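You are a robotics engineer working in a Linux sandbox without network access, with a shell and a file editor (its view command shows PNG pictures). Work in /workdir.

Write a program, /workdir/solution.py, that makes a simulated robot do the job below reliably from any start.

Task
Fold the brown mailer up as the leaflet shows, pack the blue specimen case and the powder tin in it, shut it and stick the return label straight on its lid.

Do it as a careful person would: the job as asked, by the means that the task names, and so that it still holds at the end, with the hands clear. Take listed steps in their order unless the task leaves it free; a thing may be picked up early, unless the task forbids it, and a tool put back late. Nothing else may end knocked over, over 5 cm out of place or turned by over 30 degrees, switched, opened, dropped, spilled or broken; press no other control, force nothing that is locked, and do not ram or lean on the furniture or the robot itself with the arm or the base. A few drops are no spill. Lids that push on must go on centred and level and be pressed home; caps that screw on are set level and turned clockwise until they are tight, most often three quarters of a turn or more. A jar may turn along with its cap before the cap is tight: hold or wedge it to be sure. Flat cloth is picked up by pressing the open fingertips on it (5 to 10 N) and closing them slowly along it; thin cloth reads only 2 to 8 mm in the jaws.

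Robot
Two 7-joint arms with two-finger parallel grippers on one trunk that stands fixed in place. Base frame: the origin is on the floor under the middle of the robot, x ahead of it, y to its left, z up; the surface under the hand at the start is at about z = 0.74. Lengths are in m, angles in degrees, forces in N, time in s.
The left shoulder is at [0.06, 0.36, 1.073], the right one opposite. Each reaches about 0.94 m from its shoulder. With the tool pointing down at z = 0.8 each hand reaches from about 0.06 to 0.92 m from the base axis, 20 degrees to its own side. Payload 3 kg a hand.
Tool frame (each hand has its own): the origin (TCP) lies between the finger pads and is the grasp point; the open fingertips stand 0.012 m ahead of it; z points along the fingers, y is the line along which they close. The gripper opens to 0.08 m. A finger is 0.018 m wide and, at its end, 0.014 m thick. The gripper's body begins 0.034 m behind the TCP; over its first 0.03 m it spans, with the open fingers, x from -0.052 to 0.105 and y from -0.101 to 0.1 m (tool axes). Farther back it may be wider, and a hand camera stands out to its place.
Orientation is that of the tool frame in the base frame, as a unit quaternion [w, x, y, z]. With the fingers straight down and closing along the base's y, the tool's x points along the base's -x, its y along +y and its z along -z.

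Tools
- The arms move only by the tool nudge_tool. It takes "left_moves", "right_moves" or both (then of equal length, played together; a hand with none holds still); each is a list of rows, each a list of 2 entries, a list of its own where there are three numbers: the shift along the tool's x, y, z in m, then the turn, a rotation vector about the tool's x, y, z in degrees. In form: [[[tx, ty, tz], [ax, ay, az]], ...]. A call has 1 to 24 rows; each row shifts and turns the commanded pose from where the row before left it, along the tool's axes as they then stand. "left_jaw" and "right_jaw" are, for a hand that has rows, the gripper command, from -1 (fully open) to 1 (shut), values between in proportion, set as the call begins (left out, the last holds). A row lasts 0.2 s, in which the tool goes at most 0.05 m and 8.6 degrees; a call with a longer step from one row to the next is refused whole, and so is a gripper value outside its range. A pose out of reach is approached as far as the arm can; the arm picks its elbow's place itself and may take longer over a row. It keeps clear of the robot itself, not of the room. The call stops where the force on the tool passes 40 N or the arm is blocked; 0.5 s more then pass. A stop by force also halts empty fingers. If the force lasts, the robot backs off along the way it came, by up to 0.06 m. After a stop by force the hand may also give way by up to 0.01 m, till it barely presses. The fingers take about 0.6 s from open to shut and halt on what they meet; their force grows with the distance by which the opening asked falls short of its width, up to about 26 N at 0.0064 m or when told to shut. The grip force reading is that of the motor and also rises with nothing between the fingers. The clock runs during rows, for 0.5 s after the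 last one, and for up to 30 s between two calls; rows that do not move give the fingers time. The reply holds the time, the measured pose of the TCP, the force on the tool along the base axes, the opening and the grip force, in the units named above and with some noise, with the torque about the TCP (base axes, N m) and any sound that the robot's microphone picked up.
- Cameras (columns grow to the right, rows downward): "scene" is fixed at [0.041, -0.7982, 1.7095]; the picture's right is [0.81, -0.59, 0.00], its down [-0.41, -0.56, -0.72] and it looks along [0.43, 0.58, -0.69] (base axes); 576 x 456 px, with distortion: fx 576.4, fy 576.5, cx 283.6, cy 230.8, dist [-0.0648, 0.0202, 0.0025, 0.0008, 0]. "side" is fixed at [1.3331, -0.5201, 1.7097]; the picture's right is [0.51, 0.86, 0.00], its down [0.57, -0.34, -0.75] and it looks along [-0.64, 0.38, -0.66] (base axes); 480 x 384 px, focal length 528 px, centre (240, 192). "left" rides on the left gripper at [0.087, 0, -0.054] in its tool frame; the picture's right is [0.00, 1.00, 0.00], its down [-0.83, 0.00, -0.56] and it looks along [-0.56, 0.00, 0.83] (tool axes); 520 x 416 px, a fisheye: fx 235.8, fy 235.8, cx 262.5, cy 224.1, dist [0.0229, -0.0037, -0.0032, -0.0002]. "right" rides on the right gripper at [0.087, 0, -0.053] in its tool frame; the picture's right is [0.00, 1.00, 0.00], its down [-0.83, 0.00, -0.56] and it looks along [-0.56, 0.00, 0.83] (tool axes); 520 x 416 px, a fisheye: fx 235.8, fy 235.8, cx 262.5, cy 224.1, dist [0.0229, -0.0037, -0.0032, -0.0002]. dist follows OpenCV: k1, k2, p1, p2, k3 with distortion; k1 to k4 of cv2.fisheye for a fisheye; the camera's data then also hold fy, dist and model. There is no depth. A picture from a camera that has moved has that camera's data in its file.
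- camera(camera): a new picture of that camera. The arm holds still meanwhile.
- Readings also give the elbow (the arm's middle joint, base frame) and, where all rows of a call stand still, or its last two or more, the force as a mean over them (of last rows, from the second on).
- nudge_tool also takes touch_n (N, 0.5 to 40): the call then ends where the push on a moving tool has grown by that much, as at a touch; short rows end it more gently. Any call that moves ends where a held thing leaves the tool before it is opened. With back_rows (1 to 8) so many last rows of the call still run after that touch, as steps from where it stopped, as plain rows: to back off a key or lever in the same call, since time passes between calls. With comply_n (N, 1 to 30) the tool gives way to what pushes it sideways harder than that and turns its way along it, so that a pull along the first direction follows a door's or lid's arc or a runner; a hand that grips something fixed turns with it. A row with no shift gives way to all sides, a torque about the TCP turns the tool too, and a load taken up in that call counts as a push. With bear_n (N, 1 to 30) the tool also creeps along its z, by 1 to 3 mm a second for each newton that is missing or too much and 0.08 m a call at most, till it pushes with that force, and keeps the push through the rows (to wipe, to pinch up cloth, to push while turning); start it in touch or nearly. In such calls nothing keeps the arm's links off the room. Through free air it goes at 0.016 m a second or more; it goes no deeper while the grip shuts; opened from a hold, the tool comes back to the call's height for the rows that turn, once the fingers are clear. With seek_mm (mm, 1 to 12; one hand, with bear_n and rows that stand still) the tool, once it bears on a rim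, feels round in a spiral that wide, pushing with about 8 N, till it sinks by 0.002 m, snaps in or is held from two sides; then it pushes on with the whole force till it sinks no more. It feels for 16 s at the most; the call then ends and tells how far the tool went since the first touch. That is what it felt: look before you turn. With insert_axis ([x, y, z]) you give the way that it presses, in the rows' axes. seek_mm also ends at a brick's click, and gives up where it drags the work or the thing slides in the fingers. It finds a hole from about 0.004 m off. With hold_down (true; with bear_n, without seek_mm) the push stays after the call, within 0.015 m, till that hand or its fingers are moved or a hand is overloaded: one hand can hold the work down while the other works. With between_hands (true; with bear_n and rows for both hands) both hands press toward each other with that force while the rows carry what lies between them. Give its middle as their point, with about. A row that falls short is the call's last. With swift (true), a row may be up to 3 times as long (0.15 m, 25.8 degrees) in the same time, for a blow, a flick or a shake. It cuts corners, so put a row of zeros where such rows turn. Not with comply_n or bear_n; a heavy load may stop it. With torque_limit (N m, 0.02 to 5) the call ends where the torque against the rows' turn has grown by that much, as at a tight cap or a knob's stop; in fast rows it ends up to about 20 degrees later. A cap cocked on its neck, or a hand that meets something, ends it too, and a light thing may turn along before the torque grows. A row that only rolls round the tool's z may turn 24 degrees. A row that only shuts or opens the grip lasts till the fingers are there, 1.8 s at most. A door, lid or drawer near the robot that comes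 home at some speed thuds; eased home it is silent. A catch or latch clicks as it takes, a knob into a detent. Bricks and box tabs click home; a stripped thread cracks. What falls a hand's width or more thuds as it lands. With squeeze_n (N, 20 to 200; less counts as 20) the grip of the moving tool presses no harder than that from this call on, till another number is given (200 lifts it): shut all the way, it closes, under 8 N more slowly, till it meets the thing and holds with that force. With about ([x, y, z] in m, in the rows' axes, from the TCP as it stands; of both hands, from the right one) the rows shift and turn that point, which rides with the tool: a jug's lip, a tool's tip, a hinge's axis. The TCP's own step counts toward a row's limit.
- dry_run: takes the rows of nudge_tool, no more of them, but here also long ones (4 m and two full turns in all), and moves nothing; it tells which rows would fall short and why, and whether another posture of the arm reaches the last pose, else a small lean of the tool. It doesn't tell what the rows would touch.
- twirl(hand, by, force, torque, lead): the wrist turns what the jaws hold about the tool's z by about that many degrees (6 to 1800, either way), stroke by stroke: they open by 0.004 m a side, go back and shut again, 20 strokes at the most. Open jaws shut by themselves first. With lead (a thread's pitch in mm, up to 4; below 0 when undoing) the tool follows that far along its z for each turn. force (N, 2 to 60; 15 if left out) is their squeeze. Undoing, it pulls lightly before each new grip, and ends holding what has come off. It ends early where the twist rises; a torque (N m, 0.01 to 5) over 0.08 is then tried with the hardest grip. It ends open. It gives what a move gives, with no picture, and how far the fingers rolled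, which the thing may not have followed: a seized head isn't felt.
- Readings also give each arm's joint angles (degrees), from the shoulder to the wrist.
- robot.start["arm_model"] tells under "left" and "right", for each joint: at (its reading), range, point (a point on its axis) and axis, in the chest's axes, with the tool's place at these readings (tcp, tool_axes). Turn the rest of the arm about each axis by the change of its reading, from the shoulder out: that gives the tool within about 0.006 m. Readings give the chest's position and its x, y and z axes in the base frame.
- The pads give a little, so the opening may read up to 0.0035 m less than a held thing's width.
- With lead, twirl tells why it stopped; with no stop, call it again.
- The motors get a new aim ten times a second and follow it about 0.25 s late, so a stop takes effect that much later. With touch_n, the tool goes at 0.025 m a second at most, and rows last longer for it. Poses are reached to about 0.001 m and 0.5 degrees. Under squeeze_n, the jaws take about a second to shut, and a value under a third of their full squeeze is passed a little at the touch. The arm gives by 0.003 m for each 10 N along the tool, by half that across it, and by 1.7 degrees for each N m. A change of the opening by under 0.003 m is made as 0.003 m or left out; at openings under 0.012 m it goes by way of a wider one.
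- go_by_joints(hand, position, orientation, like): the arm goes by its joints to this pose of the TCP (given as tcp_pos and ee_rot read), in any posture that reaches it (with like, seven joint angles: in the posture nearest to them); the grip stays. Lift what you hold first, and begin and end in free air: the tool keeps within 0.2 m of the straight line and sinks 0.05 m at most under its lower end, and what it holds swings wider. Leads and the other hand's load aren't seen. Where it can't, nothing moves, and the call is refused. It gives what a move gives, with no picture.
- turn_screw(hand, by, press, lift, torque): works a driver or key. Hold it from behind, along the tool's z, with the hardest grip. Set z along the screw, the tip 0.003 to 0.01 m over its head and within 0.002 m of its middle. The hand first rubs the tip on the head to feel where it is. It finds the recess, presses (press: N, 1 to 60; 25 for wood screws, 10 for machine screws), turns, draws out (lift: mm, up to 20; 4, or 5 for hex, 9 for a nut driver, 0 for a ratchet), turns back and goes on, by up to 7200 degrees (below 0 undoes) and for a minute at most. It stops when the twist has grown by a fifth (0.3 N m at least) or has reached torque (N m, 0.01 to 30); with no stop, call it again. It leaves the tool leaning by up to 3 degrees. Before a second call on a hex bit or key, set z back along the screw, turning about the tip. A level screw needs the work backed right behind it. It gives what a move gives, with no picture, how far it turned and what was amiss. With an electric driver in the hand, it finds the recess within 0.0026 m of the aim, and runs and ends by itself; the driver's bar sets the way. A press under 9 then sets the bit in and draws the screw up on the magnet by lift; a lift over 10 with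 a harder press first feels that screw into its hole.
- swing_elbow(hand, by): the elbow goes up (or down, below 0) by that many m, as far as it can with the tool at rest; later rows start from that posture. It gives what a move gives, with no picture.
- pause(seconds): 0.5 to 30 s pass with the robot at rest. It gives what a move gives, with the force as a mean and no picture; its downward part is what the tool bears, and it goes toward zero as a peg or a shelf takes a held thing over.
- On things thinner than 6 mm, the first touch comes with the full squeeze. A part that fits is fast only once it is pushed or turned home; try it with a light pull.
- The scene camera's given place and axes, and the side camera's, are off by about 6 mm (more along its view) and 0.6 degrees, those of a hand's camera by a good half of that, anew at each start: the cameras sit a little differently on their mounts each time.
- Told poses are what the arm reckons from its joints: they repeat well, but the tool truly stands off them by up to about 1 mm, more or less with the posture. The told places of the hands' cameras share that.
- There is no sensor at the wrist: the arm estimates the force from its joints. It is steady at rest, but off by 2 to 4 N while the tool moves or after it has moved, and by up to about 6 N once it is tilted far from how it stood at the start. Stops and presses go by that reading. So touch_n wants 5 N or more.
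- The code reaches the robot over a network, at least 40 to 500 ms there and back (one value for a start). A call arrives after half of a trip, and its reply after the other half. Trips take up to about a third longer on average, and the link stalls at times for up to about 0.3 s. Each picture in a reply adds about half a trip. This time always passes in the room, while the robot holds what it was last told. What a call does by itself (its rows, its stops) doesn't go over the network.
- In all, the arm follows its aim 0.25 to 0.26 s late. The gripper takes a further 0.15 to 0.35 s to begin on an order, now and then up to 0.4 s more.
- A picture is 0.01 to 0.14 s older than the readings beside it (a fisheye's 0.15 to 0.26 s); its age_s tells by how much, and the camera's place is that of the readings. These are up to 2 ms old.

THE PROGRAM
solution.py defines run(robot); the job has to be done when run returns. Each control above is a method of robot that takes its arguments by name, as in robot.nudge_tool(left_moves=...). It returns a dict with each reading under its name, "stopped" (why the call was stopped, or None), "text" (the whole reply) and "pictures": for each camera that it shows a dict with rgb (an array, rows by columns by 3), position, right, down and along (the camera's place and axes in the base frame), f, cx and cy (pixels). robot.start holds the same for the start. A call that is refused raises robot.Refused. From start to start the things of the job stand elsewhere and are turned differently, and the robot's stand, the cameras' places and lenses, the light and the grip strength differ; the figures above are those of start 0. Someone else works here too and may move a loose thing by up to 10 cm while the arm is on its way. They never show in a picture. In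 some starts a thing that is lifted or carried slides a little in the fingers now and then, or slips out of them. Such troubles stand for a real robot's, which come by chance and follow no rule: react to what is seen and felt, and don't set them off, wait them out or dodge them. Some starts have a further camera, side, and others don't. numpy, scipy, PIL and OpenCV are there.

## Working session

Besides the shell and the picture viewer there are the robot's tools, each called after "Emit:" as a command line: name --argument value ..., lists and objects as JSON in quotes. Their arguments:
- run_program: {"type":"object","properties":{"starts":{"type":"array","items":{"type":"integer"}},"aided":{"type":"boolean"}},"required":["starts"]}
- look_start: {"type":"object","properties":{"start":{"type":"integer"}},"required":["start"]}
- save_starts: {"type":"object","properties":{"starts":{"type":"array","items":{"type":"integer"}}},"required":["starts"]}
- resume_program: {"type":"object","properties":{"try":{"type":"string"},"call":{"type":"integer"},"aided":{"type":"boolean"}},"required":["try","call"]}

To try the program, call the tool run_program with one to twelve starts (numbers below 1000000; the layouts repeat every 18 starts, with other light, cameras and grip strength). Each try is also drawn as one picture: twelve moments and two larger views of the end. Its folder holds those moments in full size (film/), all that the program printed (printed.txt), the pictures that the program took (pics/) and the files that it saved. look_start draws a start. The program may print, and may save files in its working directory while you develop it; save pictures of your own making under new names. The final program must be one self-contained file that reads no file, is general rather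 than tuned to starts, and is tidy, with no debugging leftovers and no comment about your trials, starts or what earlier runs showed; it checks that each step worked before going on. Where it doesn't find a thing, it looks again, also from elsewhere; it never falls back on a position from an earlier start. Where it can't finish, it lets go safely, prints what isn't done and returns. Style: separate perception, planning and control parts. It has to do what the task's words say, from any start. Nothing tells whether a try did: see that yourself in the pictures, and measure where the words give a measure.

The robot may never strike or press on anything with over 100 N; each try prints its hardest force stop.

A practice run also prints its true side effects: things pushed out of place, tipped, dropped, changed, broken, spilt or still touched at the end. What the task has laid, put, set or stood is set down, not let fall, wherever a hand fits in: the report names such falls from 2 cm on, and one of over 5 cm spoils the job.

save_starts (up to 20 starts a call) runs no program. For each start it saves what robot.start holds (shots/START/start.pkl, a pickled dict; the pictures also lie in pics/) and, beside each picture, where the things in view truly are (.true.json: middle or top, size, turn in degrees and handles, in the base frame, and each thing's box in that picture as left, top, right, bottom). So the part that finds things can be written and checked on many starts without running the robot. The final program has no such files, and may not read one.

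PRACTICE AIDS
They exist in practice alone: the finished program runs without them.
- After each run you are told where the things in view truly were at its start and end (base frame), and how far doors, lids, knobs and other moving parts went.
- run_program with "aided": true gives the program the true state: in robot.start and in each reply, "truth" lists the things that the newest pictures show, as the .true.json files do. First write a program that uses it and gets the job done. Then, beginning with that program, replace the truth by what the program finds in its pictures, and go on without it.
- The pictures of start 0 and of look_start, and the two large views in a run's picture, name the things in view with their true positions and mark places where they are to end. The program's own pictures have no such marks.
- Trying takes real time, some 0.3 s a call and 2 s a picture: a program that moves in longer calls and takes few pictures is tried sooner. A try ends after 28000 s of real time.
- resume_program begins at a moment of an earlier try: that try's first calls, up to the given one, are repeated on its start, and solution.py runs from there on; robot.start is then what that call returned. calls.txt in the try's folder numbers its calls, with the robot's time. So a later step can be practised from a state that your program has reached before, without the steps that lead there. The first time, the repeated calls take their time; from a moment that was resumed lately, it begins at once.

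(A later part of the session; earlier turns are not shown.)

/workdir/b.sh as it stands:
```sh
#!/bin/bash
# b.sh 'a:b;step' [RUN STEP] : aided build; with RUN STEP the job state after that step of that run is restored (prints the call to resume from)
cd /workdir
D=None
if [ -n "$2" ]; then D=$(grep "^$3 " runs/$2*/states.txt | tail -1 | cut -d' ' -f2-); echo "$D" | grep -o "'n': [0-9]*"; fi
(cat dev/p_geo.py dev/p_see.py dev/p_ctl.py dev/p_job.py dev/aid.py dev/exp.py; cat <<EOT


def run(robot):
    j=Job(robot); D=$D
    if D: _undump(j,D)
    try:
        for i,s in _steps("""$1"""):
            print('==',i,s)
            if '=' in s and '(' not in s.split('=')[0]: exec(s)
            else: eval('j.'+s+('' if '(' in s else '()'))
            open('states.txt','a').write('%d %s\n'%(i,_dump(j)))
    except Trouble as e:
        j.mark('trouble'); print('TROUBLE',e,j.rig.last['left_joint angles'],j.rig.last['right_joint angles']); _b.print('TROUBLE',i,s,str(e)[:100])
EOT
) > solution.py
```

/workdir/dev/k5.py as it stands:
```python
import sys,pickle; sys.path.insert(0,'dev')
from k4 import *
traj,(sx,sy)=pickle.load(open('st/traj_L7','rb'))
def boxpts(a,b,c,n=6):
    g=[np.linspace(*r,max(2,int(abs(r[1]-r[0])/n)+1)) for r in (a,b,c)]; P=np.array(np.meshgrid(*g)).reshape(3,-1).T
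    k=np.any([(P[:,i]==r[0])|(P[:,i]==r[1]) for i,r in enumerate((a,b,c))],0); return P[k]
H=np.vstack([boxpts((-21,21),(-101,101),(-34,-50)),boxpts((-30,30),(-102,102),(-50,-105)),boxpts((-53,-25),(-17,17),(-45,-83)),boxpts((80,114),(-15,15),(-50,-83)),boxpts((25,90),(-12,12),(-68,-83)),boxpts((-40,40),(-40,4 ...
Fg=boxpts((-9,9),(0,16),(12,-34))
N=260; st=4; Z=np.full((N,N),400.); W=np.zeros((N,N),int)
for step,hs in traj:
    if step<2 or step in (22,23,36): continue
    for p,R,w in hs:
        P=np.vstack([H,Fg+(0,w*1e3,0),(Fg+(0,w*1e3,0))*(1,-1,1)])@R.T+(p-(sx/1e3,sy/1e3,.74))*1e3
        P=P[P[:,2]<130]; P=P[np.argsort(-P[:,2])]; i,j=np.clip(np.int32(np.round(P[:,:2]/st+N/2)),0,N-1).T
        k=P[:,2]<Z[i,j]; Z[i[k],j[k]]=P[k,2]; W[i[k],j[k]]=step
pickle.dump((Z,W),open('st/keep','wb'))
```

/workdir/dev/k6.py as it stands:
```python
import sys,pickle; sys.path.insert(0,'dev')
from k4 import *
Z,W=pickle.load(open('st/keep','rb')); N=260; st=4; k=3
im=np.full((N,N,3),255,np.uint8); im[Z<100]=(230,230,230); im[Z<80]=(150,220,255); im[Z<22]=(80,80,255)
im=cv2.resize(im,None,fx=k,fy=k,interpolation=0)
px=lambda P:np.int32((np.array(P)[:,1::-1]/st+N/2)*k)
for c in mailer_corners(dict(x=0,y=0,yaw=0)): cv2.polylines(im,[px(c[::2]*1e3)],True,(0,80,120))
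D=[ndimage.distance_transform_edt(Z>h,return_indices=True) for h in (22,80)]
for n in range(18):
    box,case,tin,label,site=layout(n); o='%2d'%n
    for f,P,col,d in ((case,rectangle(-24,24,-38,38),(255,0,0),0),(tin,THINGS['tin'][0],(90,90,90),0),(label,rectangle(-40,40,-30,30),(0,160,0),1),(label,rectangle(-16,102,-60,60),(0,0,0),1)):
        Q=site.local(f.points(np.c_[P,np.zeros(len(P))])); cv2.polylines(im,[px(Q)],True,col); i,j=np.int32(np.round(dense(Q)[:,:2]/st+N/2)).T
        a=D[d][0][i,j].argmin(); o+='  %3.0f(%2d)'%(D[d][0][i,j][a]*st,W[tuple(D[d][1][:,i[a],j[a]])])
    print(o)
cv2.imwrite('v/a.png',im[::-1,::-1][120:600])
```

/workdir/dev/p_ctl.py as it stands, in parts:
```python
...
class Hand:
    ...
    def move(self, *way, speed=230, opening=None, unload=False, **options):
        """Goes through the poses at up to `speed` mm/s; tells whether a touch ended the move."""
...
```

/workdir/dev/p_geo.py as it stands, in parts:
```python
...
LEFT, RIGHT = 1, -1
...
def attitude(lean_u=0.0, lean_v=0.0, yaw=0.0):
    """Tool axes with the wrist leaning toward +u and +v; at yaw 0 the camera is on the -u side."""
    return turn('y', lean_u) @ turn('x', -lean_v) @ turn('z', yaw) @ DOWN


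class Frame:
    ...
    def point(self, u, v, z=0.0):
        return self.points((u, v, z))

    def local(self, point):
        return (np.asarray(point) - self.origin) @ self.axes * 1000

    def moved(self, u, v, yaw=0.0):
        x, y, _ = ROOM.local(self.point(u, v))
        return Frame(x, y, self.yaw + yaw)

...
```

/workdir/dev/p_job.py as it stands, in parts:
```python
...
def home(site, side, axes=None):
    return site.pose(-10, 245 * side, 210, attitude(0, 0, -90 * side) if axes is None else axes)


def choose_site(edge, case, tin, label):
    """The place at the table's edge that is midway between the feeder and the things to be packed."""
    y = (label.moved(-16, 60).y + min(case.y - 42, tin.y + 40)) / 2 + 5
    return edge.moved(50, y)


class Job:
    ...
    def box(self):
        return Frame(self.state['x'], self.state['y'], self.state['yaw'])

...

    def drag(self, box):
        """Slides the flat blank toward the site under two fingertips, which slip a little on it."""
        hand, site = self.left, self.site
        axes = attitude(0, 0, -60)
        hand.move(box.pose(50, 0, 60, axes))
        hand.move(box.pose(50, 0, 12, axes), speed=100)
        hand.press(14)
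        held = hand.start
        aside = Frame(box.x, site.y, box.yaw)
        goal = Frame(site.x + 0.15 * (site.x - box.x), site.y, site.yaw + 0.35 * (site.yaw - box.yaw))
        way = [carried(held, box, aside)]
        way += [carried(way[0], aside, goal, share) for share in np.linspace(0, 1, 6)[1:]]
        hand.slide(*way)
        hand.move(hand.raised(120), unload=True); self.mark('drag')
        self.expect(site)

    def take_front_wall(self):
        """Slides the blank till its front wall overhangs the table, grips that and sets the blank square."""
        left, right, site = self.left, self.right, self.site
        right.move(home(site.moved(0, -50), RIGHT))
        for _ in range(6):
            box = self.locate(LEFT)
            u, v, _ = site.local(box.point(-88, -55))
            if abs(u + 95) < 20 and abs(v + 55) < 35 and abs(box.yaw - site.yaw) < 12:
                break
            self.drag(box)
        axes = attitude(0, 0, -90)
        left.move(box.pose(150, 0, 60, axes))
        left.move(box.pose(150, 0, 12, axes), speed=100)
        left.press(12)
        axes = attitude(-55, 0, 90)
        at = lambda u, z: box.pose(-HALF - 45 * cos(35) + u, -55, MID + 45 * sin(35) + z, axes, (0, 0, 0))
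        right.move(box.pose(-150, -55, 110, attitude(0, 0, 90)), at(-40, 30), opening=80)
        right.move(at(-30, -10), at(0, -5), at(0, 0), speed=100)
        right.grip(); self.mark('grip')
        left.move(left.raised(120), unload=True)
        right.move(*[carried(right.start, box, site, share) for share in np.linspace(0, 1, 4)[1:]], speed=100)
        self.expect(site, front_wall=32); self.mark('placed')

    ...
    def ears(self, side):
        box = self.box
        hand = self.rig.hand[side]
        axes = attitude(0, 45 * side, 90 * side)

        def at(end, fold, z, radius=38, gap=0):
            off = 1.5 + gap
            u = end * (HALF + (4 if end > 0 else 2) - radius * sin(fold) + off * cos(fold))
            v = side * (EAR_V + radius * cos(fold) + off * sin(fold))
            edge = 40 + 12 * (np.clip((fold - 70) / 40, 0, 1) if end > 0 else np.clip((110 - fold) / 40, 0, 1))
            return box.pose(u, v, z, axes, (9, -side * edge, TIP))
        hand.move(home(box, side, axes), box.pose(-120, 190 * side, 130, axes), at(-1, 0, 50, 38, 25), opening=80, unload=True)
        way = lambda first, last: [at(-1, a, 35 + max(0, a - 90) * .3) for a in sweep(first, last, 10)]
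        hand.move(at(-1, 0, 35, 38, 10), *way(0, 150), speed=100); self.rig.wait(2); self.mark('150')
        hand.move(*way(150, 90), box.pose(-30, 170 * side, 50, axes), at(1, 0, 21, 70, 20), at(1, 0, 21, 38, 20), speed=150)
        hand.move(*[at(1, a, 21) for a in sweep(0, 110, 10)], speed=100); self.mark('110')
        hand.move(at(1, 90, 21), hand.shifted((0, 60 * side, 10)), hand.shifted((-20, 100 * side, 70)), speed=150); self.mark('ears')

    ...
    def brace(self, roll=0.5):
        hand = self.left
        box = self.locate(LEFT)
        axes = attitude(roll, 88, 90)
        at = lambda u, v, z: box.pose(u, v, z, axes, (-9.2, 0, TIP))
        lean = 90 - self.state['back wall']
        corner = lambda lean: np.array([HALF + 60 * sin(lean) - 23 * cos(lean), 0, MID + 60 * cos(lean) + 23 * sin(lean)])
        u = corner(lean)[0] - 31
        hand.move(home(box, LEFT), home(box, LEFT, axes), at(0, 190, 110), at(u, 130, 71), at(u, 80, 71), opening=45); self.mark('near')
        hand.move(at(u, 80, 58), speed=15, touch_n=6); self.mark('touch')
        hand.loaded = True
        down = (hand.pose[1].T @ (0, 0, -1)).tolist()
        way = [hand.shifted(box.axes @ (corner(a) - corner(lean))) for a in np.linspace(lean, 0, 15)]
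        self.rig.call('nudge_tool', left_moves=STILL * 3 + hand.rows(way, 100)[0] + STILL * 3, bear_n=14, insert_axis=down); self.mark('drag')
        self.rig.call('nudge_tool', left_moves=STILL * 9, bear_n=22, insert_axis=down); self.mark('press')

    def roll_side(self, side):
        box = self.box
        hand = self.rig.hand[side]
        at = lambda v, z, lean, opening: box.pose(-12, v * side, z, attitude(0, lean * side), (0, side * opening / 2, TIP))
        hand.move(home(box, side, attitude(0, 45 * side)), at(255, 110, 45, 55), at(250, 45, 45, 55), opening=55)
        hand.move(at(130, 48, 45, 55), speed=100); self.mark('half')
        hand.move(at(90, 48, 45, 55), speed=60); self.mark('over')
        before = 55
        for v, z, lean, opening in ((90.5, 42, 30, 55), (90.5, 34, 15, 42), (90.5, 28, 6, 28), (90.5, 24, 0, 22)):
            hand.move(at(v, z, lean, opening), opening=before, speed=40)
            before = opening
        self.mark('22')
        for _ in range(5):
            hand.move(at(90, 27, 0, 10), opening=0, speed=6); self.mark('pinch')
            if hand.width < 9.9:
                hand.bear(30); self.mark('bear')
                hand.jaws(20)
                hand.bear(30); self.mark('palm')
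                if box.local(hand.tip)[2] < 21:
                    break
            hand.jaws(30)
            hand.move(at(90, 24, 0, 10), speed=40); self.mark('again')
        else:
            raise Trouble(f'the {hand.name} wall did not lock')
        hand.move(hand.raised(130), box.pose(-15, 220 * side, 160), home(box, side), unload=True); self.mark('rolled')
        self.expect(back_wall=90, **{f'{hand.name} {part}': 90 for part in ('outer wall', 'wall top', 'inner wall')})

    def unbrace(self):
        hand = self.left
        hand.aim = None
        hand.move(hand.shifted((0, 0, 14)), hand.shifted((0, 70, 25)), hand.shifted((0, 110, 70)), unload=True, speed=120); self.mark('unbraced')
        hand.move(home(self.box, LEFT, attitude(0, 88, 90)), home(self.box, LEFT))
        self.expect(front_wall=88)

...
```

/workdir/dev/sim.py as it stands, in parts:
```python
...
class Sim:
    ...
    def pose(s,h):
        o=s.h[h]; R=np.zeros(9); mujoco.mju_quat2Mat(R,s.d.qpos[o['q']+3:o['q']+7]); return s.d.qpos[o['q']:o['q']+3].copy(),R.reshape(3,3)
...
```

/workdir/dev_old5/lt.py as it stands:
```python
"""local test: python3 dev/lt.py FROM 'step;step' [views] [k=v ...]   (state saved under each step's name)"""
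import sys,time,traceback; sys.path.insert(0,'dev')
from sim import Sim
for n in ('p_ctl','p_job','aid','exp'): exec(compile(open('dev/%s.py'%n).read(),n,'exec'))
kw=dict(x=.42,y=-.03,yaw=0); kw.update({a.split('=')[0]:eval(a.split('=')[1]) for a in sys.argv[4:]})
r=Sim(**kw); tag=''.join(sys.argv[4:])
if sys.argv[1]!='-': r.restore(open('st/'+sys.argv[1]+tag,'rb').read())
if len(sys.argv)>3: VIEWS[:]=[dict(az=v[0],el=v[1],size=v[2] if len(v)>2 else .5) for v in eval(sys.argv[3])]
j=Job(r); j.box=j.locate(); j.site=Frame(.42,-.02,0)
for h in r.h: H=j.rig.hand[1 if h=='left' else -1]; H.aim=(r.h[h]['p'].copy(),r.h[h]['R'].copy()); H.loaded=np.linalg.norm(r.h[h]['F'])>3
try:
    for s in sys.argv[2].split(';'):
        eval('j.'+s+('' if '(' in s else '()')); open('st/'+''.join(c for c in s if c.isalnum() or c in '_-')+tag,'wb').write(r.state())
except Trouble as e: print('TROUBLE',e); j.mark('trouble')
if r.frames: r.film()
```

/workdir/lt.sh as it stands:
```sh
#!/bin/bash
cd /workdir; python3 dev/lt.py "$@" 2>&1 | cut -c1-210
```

```bash
cd /workdir && python3 - <<'E'
s=open('dev/p_job.py').read()
s=s.replace("return edge.moved(50, y)","return edge.moved(max(50, 448 - edge.x), y)")
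s=s.replace("return site.pose(-10, 245 * side, 210,","return site.pose(10, 245 * side, 210,")
s=s.replace('''        hand, site = self.left, self.site
        axes = attitude(0, 0, -60)''','''        hand = self.left
        axes = attitude(0, 0, -60)''').replace("def drag(self, box):","def drag(self, box, site):")
s=s.replace('''        right.move(home(site.moved(0, -50), RIGHT))
''','''        brink = self.edge.moved(50, site.y)
        right.move(home(site.moved(0, -50), RIGHT))
''')
s=s.replace("u, v, _ = site.local(box.point(-88, -55))","u, v, _ = brink.local(box.point(-88, -55))").replace("self.drag(box)","self.drag(box, brink)").replace("abs(u + 95) < 20","abs(u + 88) < 22")
s=s.replace('''        axes = attitude(0, 45 * side, 90 * side)

        def at(end''','''        axes = attitude(0, 38 * side, 90 * side)

        def at(end''')
s=s.replace("at(1, 0, 21, 70, 20)","at(1, 0, 21, 58, 20)").replace("box.pose(-120, 190 * side, 130, axes)","box.pose(-90, 170 * side, 130, axes)")
s=s.replace("attitude(roll, 88, 90)","attitude(roll, 83, 90)").replace("attitude(0, 88, 90)","attitude(0, 83, 90)")
s=s.replace("box.pose(-12, v * side, z, attitude(0, lean * side)","box.pose(-12 - max(0, v - 130) / 10, v * side, z, attitude(0, lean * side)")
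open('dev/p_job.py','w').write(s)
E
(./lt.sh 7 - '0:39' > v/l7.txt 2>&1 &) ; (time ./lt.sh 12 - '0:39' ) > v/l0.txt 2>&1; sleep 20; grep -h "NEAR\|TROUBLE\|Error\|real" v/l0.txt | cut -c1-200 | uniq | head -30; grep -h "NEAR\|TROUBLE" v/l7.txt; sed -n '/== 5 /,/== 6/p;/== 14 /,/== 17/p' v/l7.txt; python3 dev/k5.py; python3 dev/k6.py
```

```text
       NEAR {'right IK': (187, [-56, 46, 90, 119, 133, -33, -209])}
       NEAR {'right IK': (94, [-75, 65, 87, 119, 154, -33, -70])}
       NEAR {'right IK': (155, [-38, 43, 85, 109, 140, -33, -209]), 'left IK': (4, [-85, 34, 96, 174, 8, -5, -91])}
       NEAR {'right IK': (24, [10, 43, 43, 118, 128, -33, -183])}
       NEAR {'right IK': (183, [-56, 45, 90, 119, 133, -33, -209])}
       NEAR {'right IK': (20, [7, 44, 36, 113, 137, -33, -110])}
       NEAR {'right IK': (19, [7, 44, 36, 113, 138, -33, -110])}
       NEAR {'right IK': (16, [6, 44, 36, 114, 137, -33, -110])}
       NEAR {'right IK': (14, [7, 45, 35, 114, 136, -33, -109])}
       NEAR {'right IK': (183, [-56, 45, 90, 119, 133, -33, -209])}
       NEAR {'lbody~case': 9}
       NEAR {'lfinger~case': 2}
       NEAR {'lfinger~tin': 2}
       NEAR {'lfinger~tin': 2, 'lfinger~case': 1}
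       NEAR {'lfinger~case': 1, 'lfinger~tin': 2}
       NEAR {'right IK': (57, [-84, -76, 115, 173, 3, -33, -23]), 'rfinger~label': -7, 'rfinger~feeder': 6}
       NEAR {'right IK': (31, [-91, -82, 120, 160, 6, -33, -21]), 'rfinger~feeder': 7, 'rfinger~label': -3}
       NEAR {'right IK': (12, [-90, -67, 108, 162, 2, -33, -35])}
real	3m16.997s
       NEAR {'lfinger~case': 2}
       NEAR {'lfinger~case': 2}
       NEAR {'lfinger~case': 2}
       NEAR {'lfinger~tin': 2}
       NEAR {'lfinger~tin': 2, 'lfinger~case': 1}
       NEAR {'lfinger~case': 1, 'lfinger~tin': 2}
       NEAR {'rfinger~label': -7, 'rfinger~feeder': 6}
       NEAR {'rfinger~feeder': 7, 'rfinger~label': -3}
== 5 ears(1)
150        t126 [ 0.464 -0.045  0.742] -89.7 tilt 0.1 fw=90 bw=72 lfe=149 gap69
       front wall~R f 52.0, L f~L front ear 0.7
110        t132 [ 0.464 -0.046  0.742] -89.9 tilt 0.1 fw=90 bw=74 lfe=86 lbe=107 gap74
       front wall~R f 52.0, L f~L front ear 0.6, L back ear~L f 0.7
ears       t134 [ 0.464 -0.046  0.742] -89.8 tilt 0.1 fw=90 bw=73 lfe=86 lbe=62 gap192
       front wall~R f 52.0, L back ear~L f 0.8
== 6 tuck(1)
== 14 brace
 SEEN 9 locate q=0.81 err -1.0 -0.4 -0.2 fw=88/88 bw=73/74 l=0/-1 lfe=80/86 lbe=89/90 rfe=86/86 rbe=90/90 row=45/46 rwt=-1/1 riw=0/1
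near       t235 [ 0.467 -0.046  0.742] -91.1 tilt 0.4 fw=88 bw=75 lfe=86 lbe=90 llw=4 rfe=86 rbe=90 row=46 gap64
       front wall~R f 53.1, L body~L lid wing 5.4
touch      t236 [ 0.466 -0.045  0.742] -90.3 tilt 0.1 fw=88 bw=75 lfe=86 lbe=91 rfe=86 rbe=90 row=46 gap64
       front wall~R f 52.1, L body~L lid wing 2.7, L back ear~L f 6.5
drag       t241 [ 0.466 -0.044  0.742] -89.4 tilt 0.1 fw=87 bw=90 lfe=84 lbe=94 rfe=85 rbe=90 row=46 gap62
       front wall~R f 52.1, L back ear~L f 15.0, L body~L lid wing 1.3, L f~L front ear 11.9
press      t243 [ 0.466 -0.044  0.742] -89.2 tilt 0.1 fw=87 bw=90 lfe=83 lbe=95 rfe=85 rbe=90 row=46 gap62
       front wall~R f 52.0, L f~L front ear 17.1, L back ear~L f 12.0
== 15 let_go(-1)
== 16 roll_side(-1)
half       t252 [ 0.464 -0.046  0.742] -90.0 tilt 0.1 fw=86 bw=90 lfe=82 lbe=89 rfe=90 rbe=90 row=90 rwt=10 riw=7 gap161
       front wall~R f 52.0, L f~L front ear 16.2, L back ear~L f 10.8, R f~R inner wall 0.8
over       t253 [ 0.464 -0.046  0.742] -90.1 tilt 0.1 fw=86 bw=90 lfe=82 lbe=89 rfe=90 rbe=90 row=90 rwt=51 riw=11 gap122
       L f~L front ear 15.6, L back ear~L f 10.6, R f~R inner wall 1.0, R f~R outer wall 15.7
22         t257 [ 0.463 -0.046  0.742] -90.3 tilt 0.1 fw=86 bw=90 lfe=82 lbe=87 rfe=89 rbe=90 row=89 rwt=87 riw=71 gap56
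       L f~L front ear 15.9, L back ear~L f 11.2, R f~R inner wall 0.9, R f~R outer wall 1.2
   * nudge heard: click
pinch      t259 [ 0.463 -0.044  0.743] -90.1 tilt 0.8 fw=86 bw=90 lfe=91 lbe=95 rfe=90 rbe=90 row=89 rwt=87 riw=94 gap61
       L f~L front ear 15.4, L back ear~L f 12.9, R f~R inner wall 30.7, R f~R outer wall 31.0
bear       t261 [ 0.462 -0.044  0.742] -90.0 tilt 0.1 fw=87 bw=89 lfe=85 lbe=90 rfe=90 rbe=90 row=90 rwt=91 riw=90 gap61
       L f~L front ear 15.8, L back ear~L f 13.3, R f~R outer wall 25.4, R f~R inner wall 31.1
palm       t265 [ 0.461 -0.044  0.742] -89.8 tilt 0.1 fw=88 bw=89 lfe=82 lbe=88 rfe=90 rbe=90 row=90 rwt=91 riw=89 gap61
       L f~L front ear 13.8, L back ear~L f 15.3, R f~R outer wall 24.6, R f~R inner wall 27.3, R body~R wall top 45.9
rolled     t269 [ 0.462 -0.044  0.742] -89.8 tilt 0.1 fw=88 bw=89 lfe=82 lbe=87 rfe=90 rbe=90 row=90 rwt=89 riw=90 gap300
       L f~L front ear 10.8, L back ear~L f 13.6
== 17 unbrace
 0   63( 3)  178( 3)   16(11)   16(10)
 1   67( 3)  192( 2)   36( 9)    8( 9)
 2   59( 3)  182( 2)   30(10)   24( 9)
 3   49(19)  181( 3)   16(10)   11( 9)
 4   71(19)  125( 2)   57(10)   39( 9)
 5   48( 3)  187( 3)   16(10)   16( 9)
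 6   60(19)  157( 2)   48(10)   32( 9)
 7   72( 3)  175( 2)   56( 9)   37( 9)
 8   60( 3)  170( 3)   32(11)   32( 9)
 9   36( 3)  133( 2)   16( 9)   23( 9)
10   64( 3)  185( 5)   12(11)    8(10)
11  102( 3)  118( 2)   68( 9)   40( 9)
12   28(19)  112( 2)   32(11)   16( 9)
13   61( 3)  134( 5)   33(10)   20( 9)
14   80( 3)  147( 5)   32(11)   29(10)
15   34(19)  176( 5)   33(10)   20( 9)
16   40(19)  181( 5)   16(11)   20(10)
17   68( 3)  160( 5)   24(11)   12( 9)
```

```bash
cd /workdir && sed -i 's/attitude(roll, 83, 90)/attitude(roll, 86, 90)/; s/attitude(0, 83, 90)/attitude(0, 86, 90)/' dev/p_job.py && ./lt.sh 7 13 '14:15' | head -14
./b.sh '0:39'; python3 -c "import ast;ast.parse(open('/workdir/solution.py').read())"
```

```text
== 14 brace
 SEEN 1 locate q=0.81 err -0.9 -0.4 -0.2 fw=88/88 bw=73/74 l=0/-1 lfe=81/86 lbe=89/90 rfe=86/86 rbe=90/90 row=45/46 rwt=0/1 riw=0/1
near       t235 [ 0.466 -0.045  0.742] -90.2 tilt 0.3 fw=88 bw=74 lfe=86 lbe=90 rfe=86 rbe=90 row=46 gap64
       front wall~R f 53.0, L body~L lid wing 4.1
touch      t236 [ 0.466 -0.044  0.742] -89.7 tilt 0.1 fw=88 bw=74 lfe=86 lbe=91 rfe=86 rbe=90 row=46 gap64
       front wall~R f 52.0, L body~L lid wing 2.1, L back ear~L f 7.2
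drag       t241 [ 0.466 -0.044  0.742] -89.1 tilt 0.1 fw=87 bw=90 lfe=85 lbe=93 rfe=86 rbe=90 row=46 gap62
       front wall~R f 52.1, L back ear~L f 18.9, L f~L front ear 11.4
press      t243 [ 0.466 -0.044  0.742] -89.0 tilt 0.1 fw=87 bw=90 lfe=84 lbe=94 rfe=85 rbe=90 row=46 gap63
       front wall~R f 52.0, L f~L front ear 16.3, L back ear~L f 12.0
```

```bash
cd /workdir && cp dev/p_job.py /tmp/pj.py; for v in "88 80 71" "86 82 68"; do set -- $v; cp /tmp/pj.py dev/p_job.py; sed -i "s/attitude(roll, 86, 90)/attitude(roll, $1, 90)/; s/at(u, 130, 71), at(u, 80, 71)/at(u, 130, $3), at(u, $2, $3)/; s/at(u, 80, 58)/at(u, $2, 55)/" dev/p_job.py; ./lt.sh 7 13 '14:15' "[(90,5,.35),(0,5,.35)]" | sed -n 3,8p; done; grep -n "def brace" -A12 dev_old5/p_job.py
```

```text
near       t235 [ 0.466 -0.044  0.742] -89.8 tilt 0.1 fw=88 bw=74 lfe=86 lbe=90 rfe=86 rbe=90 row=46 gap64
       front wall~R f 52.5, L body~L lid wing 7.8
touch      t236 [ 0.465 -0.044  0.742] -89.4 tilt 0.1 fw=88 bw=74 lfe=86 lbe=90 rfe=86 rbe=90 row=46 gap65
       front wall~R f 52.0, L back ear~L f 7.3
drag       t241 [ 0.465 -0.044  0.742] -89.0 tilt 0.1 fw=87 bw=90 lfe=84 lbe=92 rfe=86 rbe=90 row=46 gap63
       front wall~R f 52.1, L back ear~L f 19.8, L f~L front ear 11.6
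near       t235 [ 0.465 -0.044  0.742] -89.3 tilt 0.1 fw=88 bw=74 lfe=86 lbe=90 rfe=86 rbe=90 row=46 gap66
       front wall~R f 52.2, L body~L lid wing 3.3
touch      t236 [ 0.465 -0.044  0.742] -89.3 tilt 0.1 fw=88 bw=74 lfe=86 lbe=90 rfe=86 rbe=90 row=46 gap66
       front wall~R f 52.0, L back ear~L f 8.0
drag       t241 [ 0.465 -0.044  0.742] -88.9 tilt 0.1 fw=87 bw=90 lfe=84 lbe=92 rfe=86 rbe=90 row=46 gap64
       front wall~R f 52.1, L back ear~L f 15.3, L f~L front ear 11.5
151:    def brace(self, roll=0.5):
152-        hand = self.left
153-        box = self.box = self.locate()
154-        axes = attitude(roll, 88, 90)
155-        at = lambda u, v, z: box.pose(u, v, z, axes, (-9.2, 0, TIP))
156-        lean = 90 - self.angles['back wall']
157-        corner = lambda lean: np.array([HALF + 60 * sin(lean) - 23 * cos(lean), 0, MID + 60 * cos(lean) + 23 * sin(lean)])
158-        u = corner(lean)[0] - 31
159-        hand.move(at(0, 190, 110), at(u, 130, 71), at(u, 80, 71), opening=45); self.mark('near')
160-        hand.move(at(u, 80, 58), speed=15, touch_n=6); self.mark('touch'); print(np.round(box.local(hand.pose[0]), 1))
161-        hand.loaded = True
162-        down = (hand.pose[1].T @ (0, 0, -1)).tolist()
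163-        way = [hand.shifted(box.axes @ (corner(a) - corner(lean))) for a in np.linspace(lean, 0, 15)]
```

View /workdir/v/a.png

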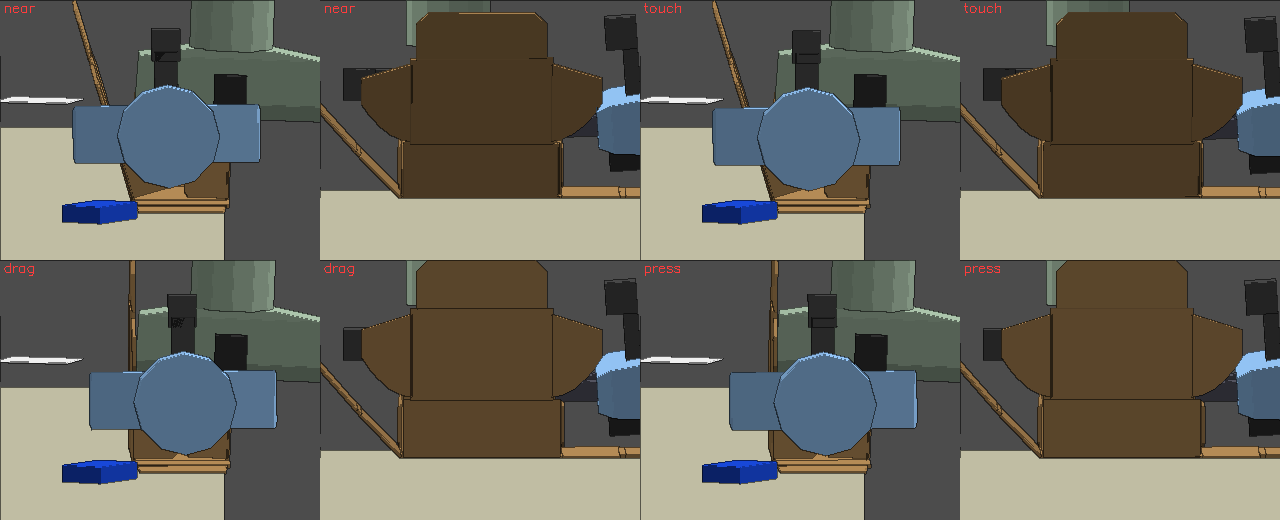

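```bash
cd /workdir && sed -i 's/at(u, 82, 68)/at(u, 81.5, 68)/; s/at(u, 82, 55)/at(u, 81.5, 55)/' dev/p_job.py && grep -n "81.5" dev/p_job.py | cut -c1-150; ./b.sh '0:39'
```

```text
235:        hand.move(home(box, LEFT), home(box, LEFT, axes), at(0, 190, 110), at(u, 130, 68), at(u, 81.5, 68), opening=45); self.mark('near')
236:        hand.move(at(u, 81.5, 55), speed=15, touch_n=6); self.mark('touch')
```

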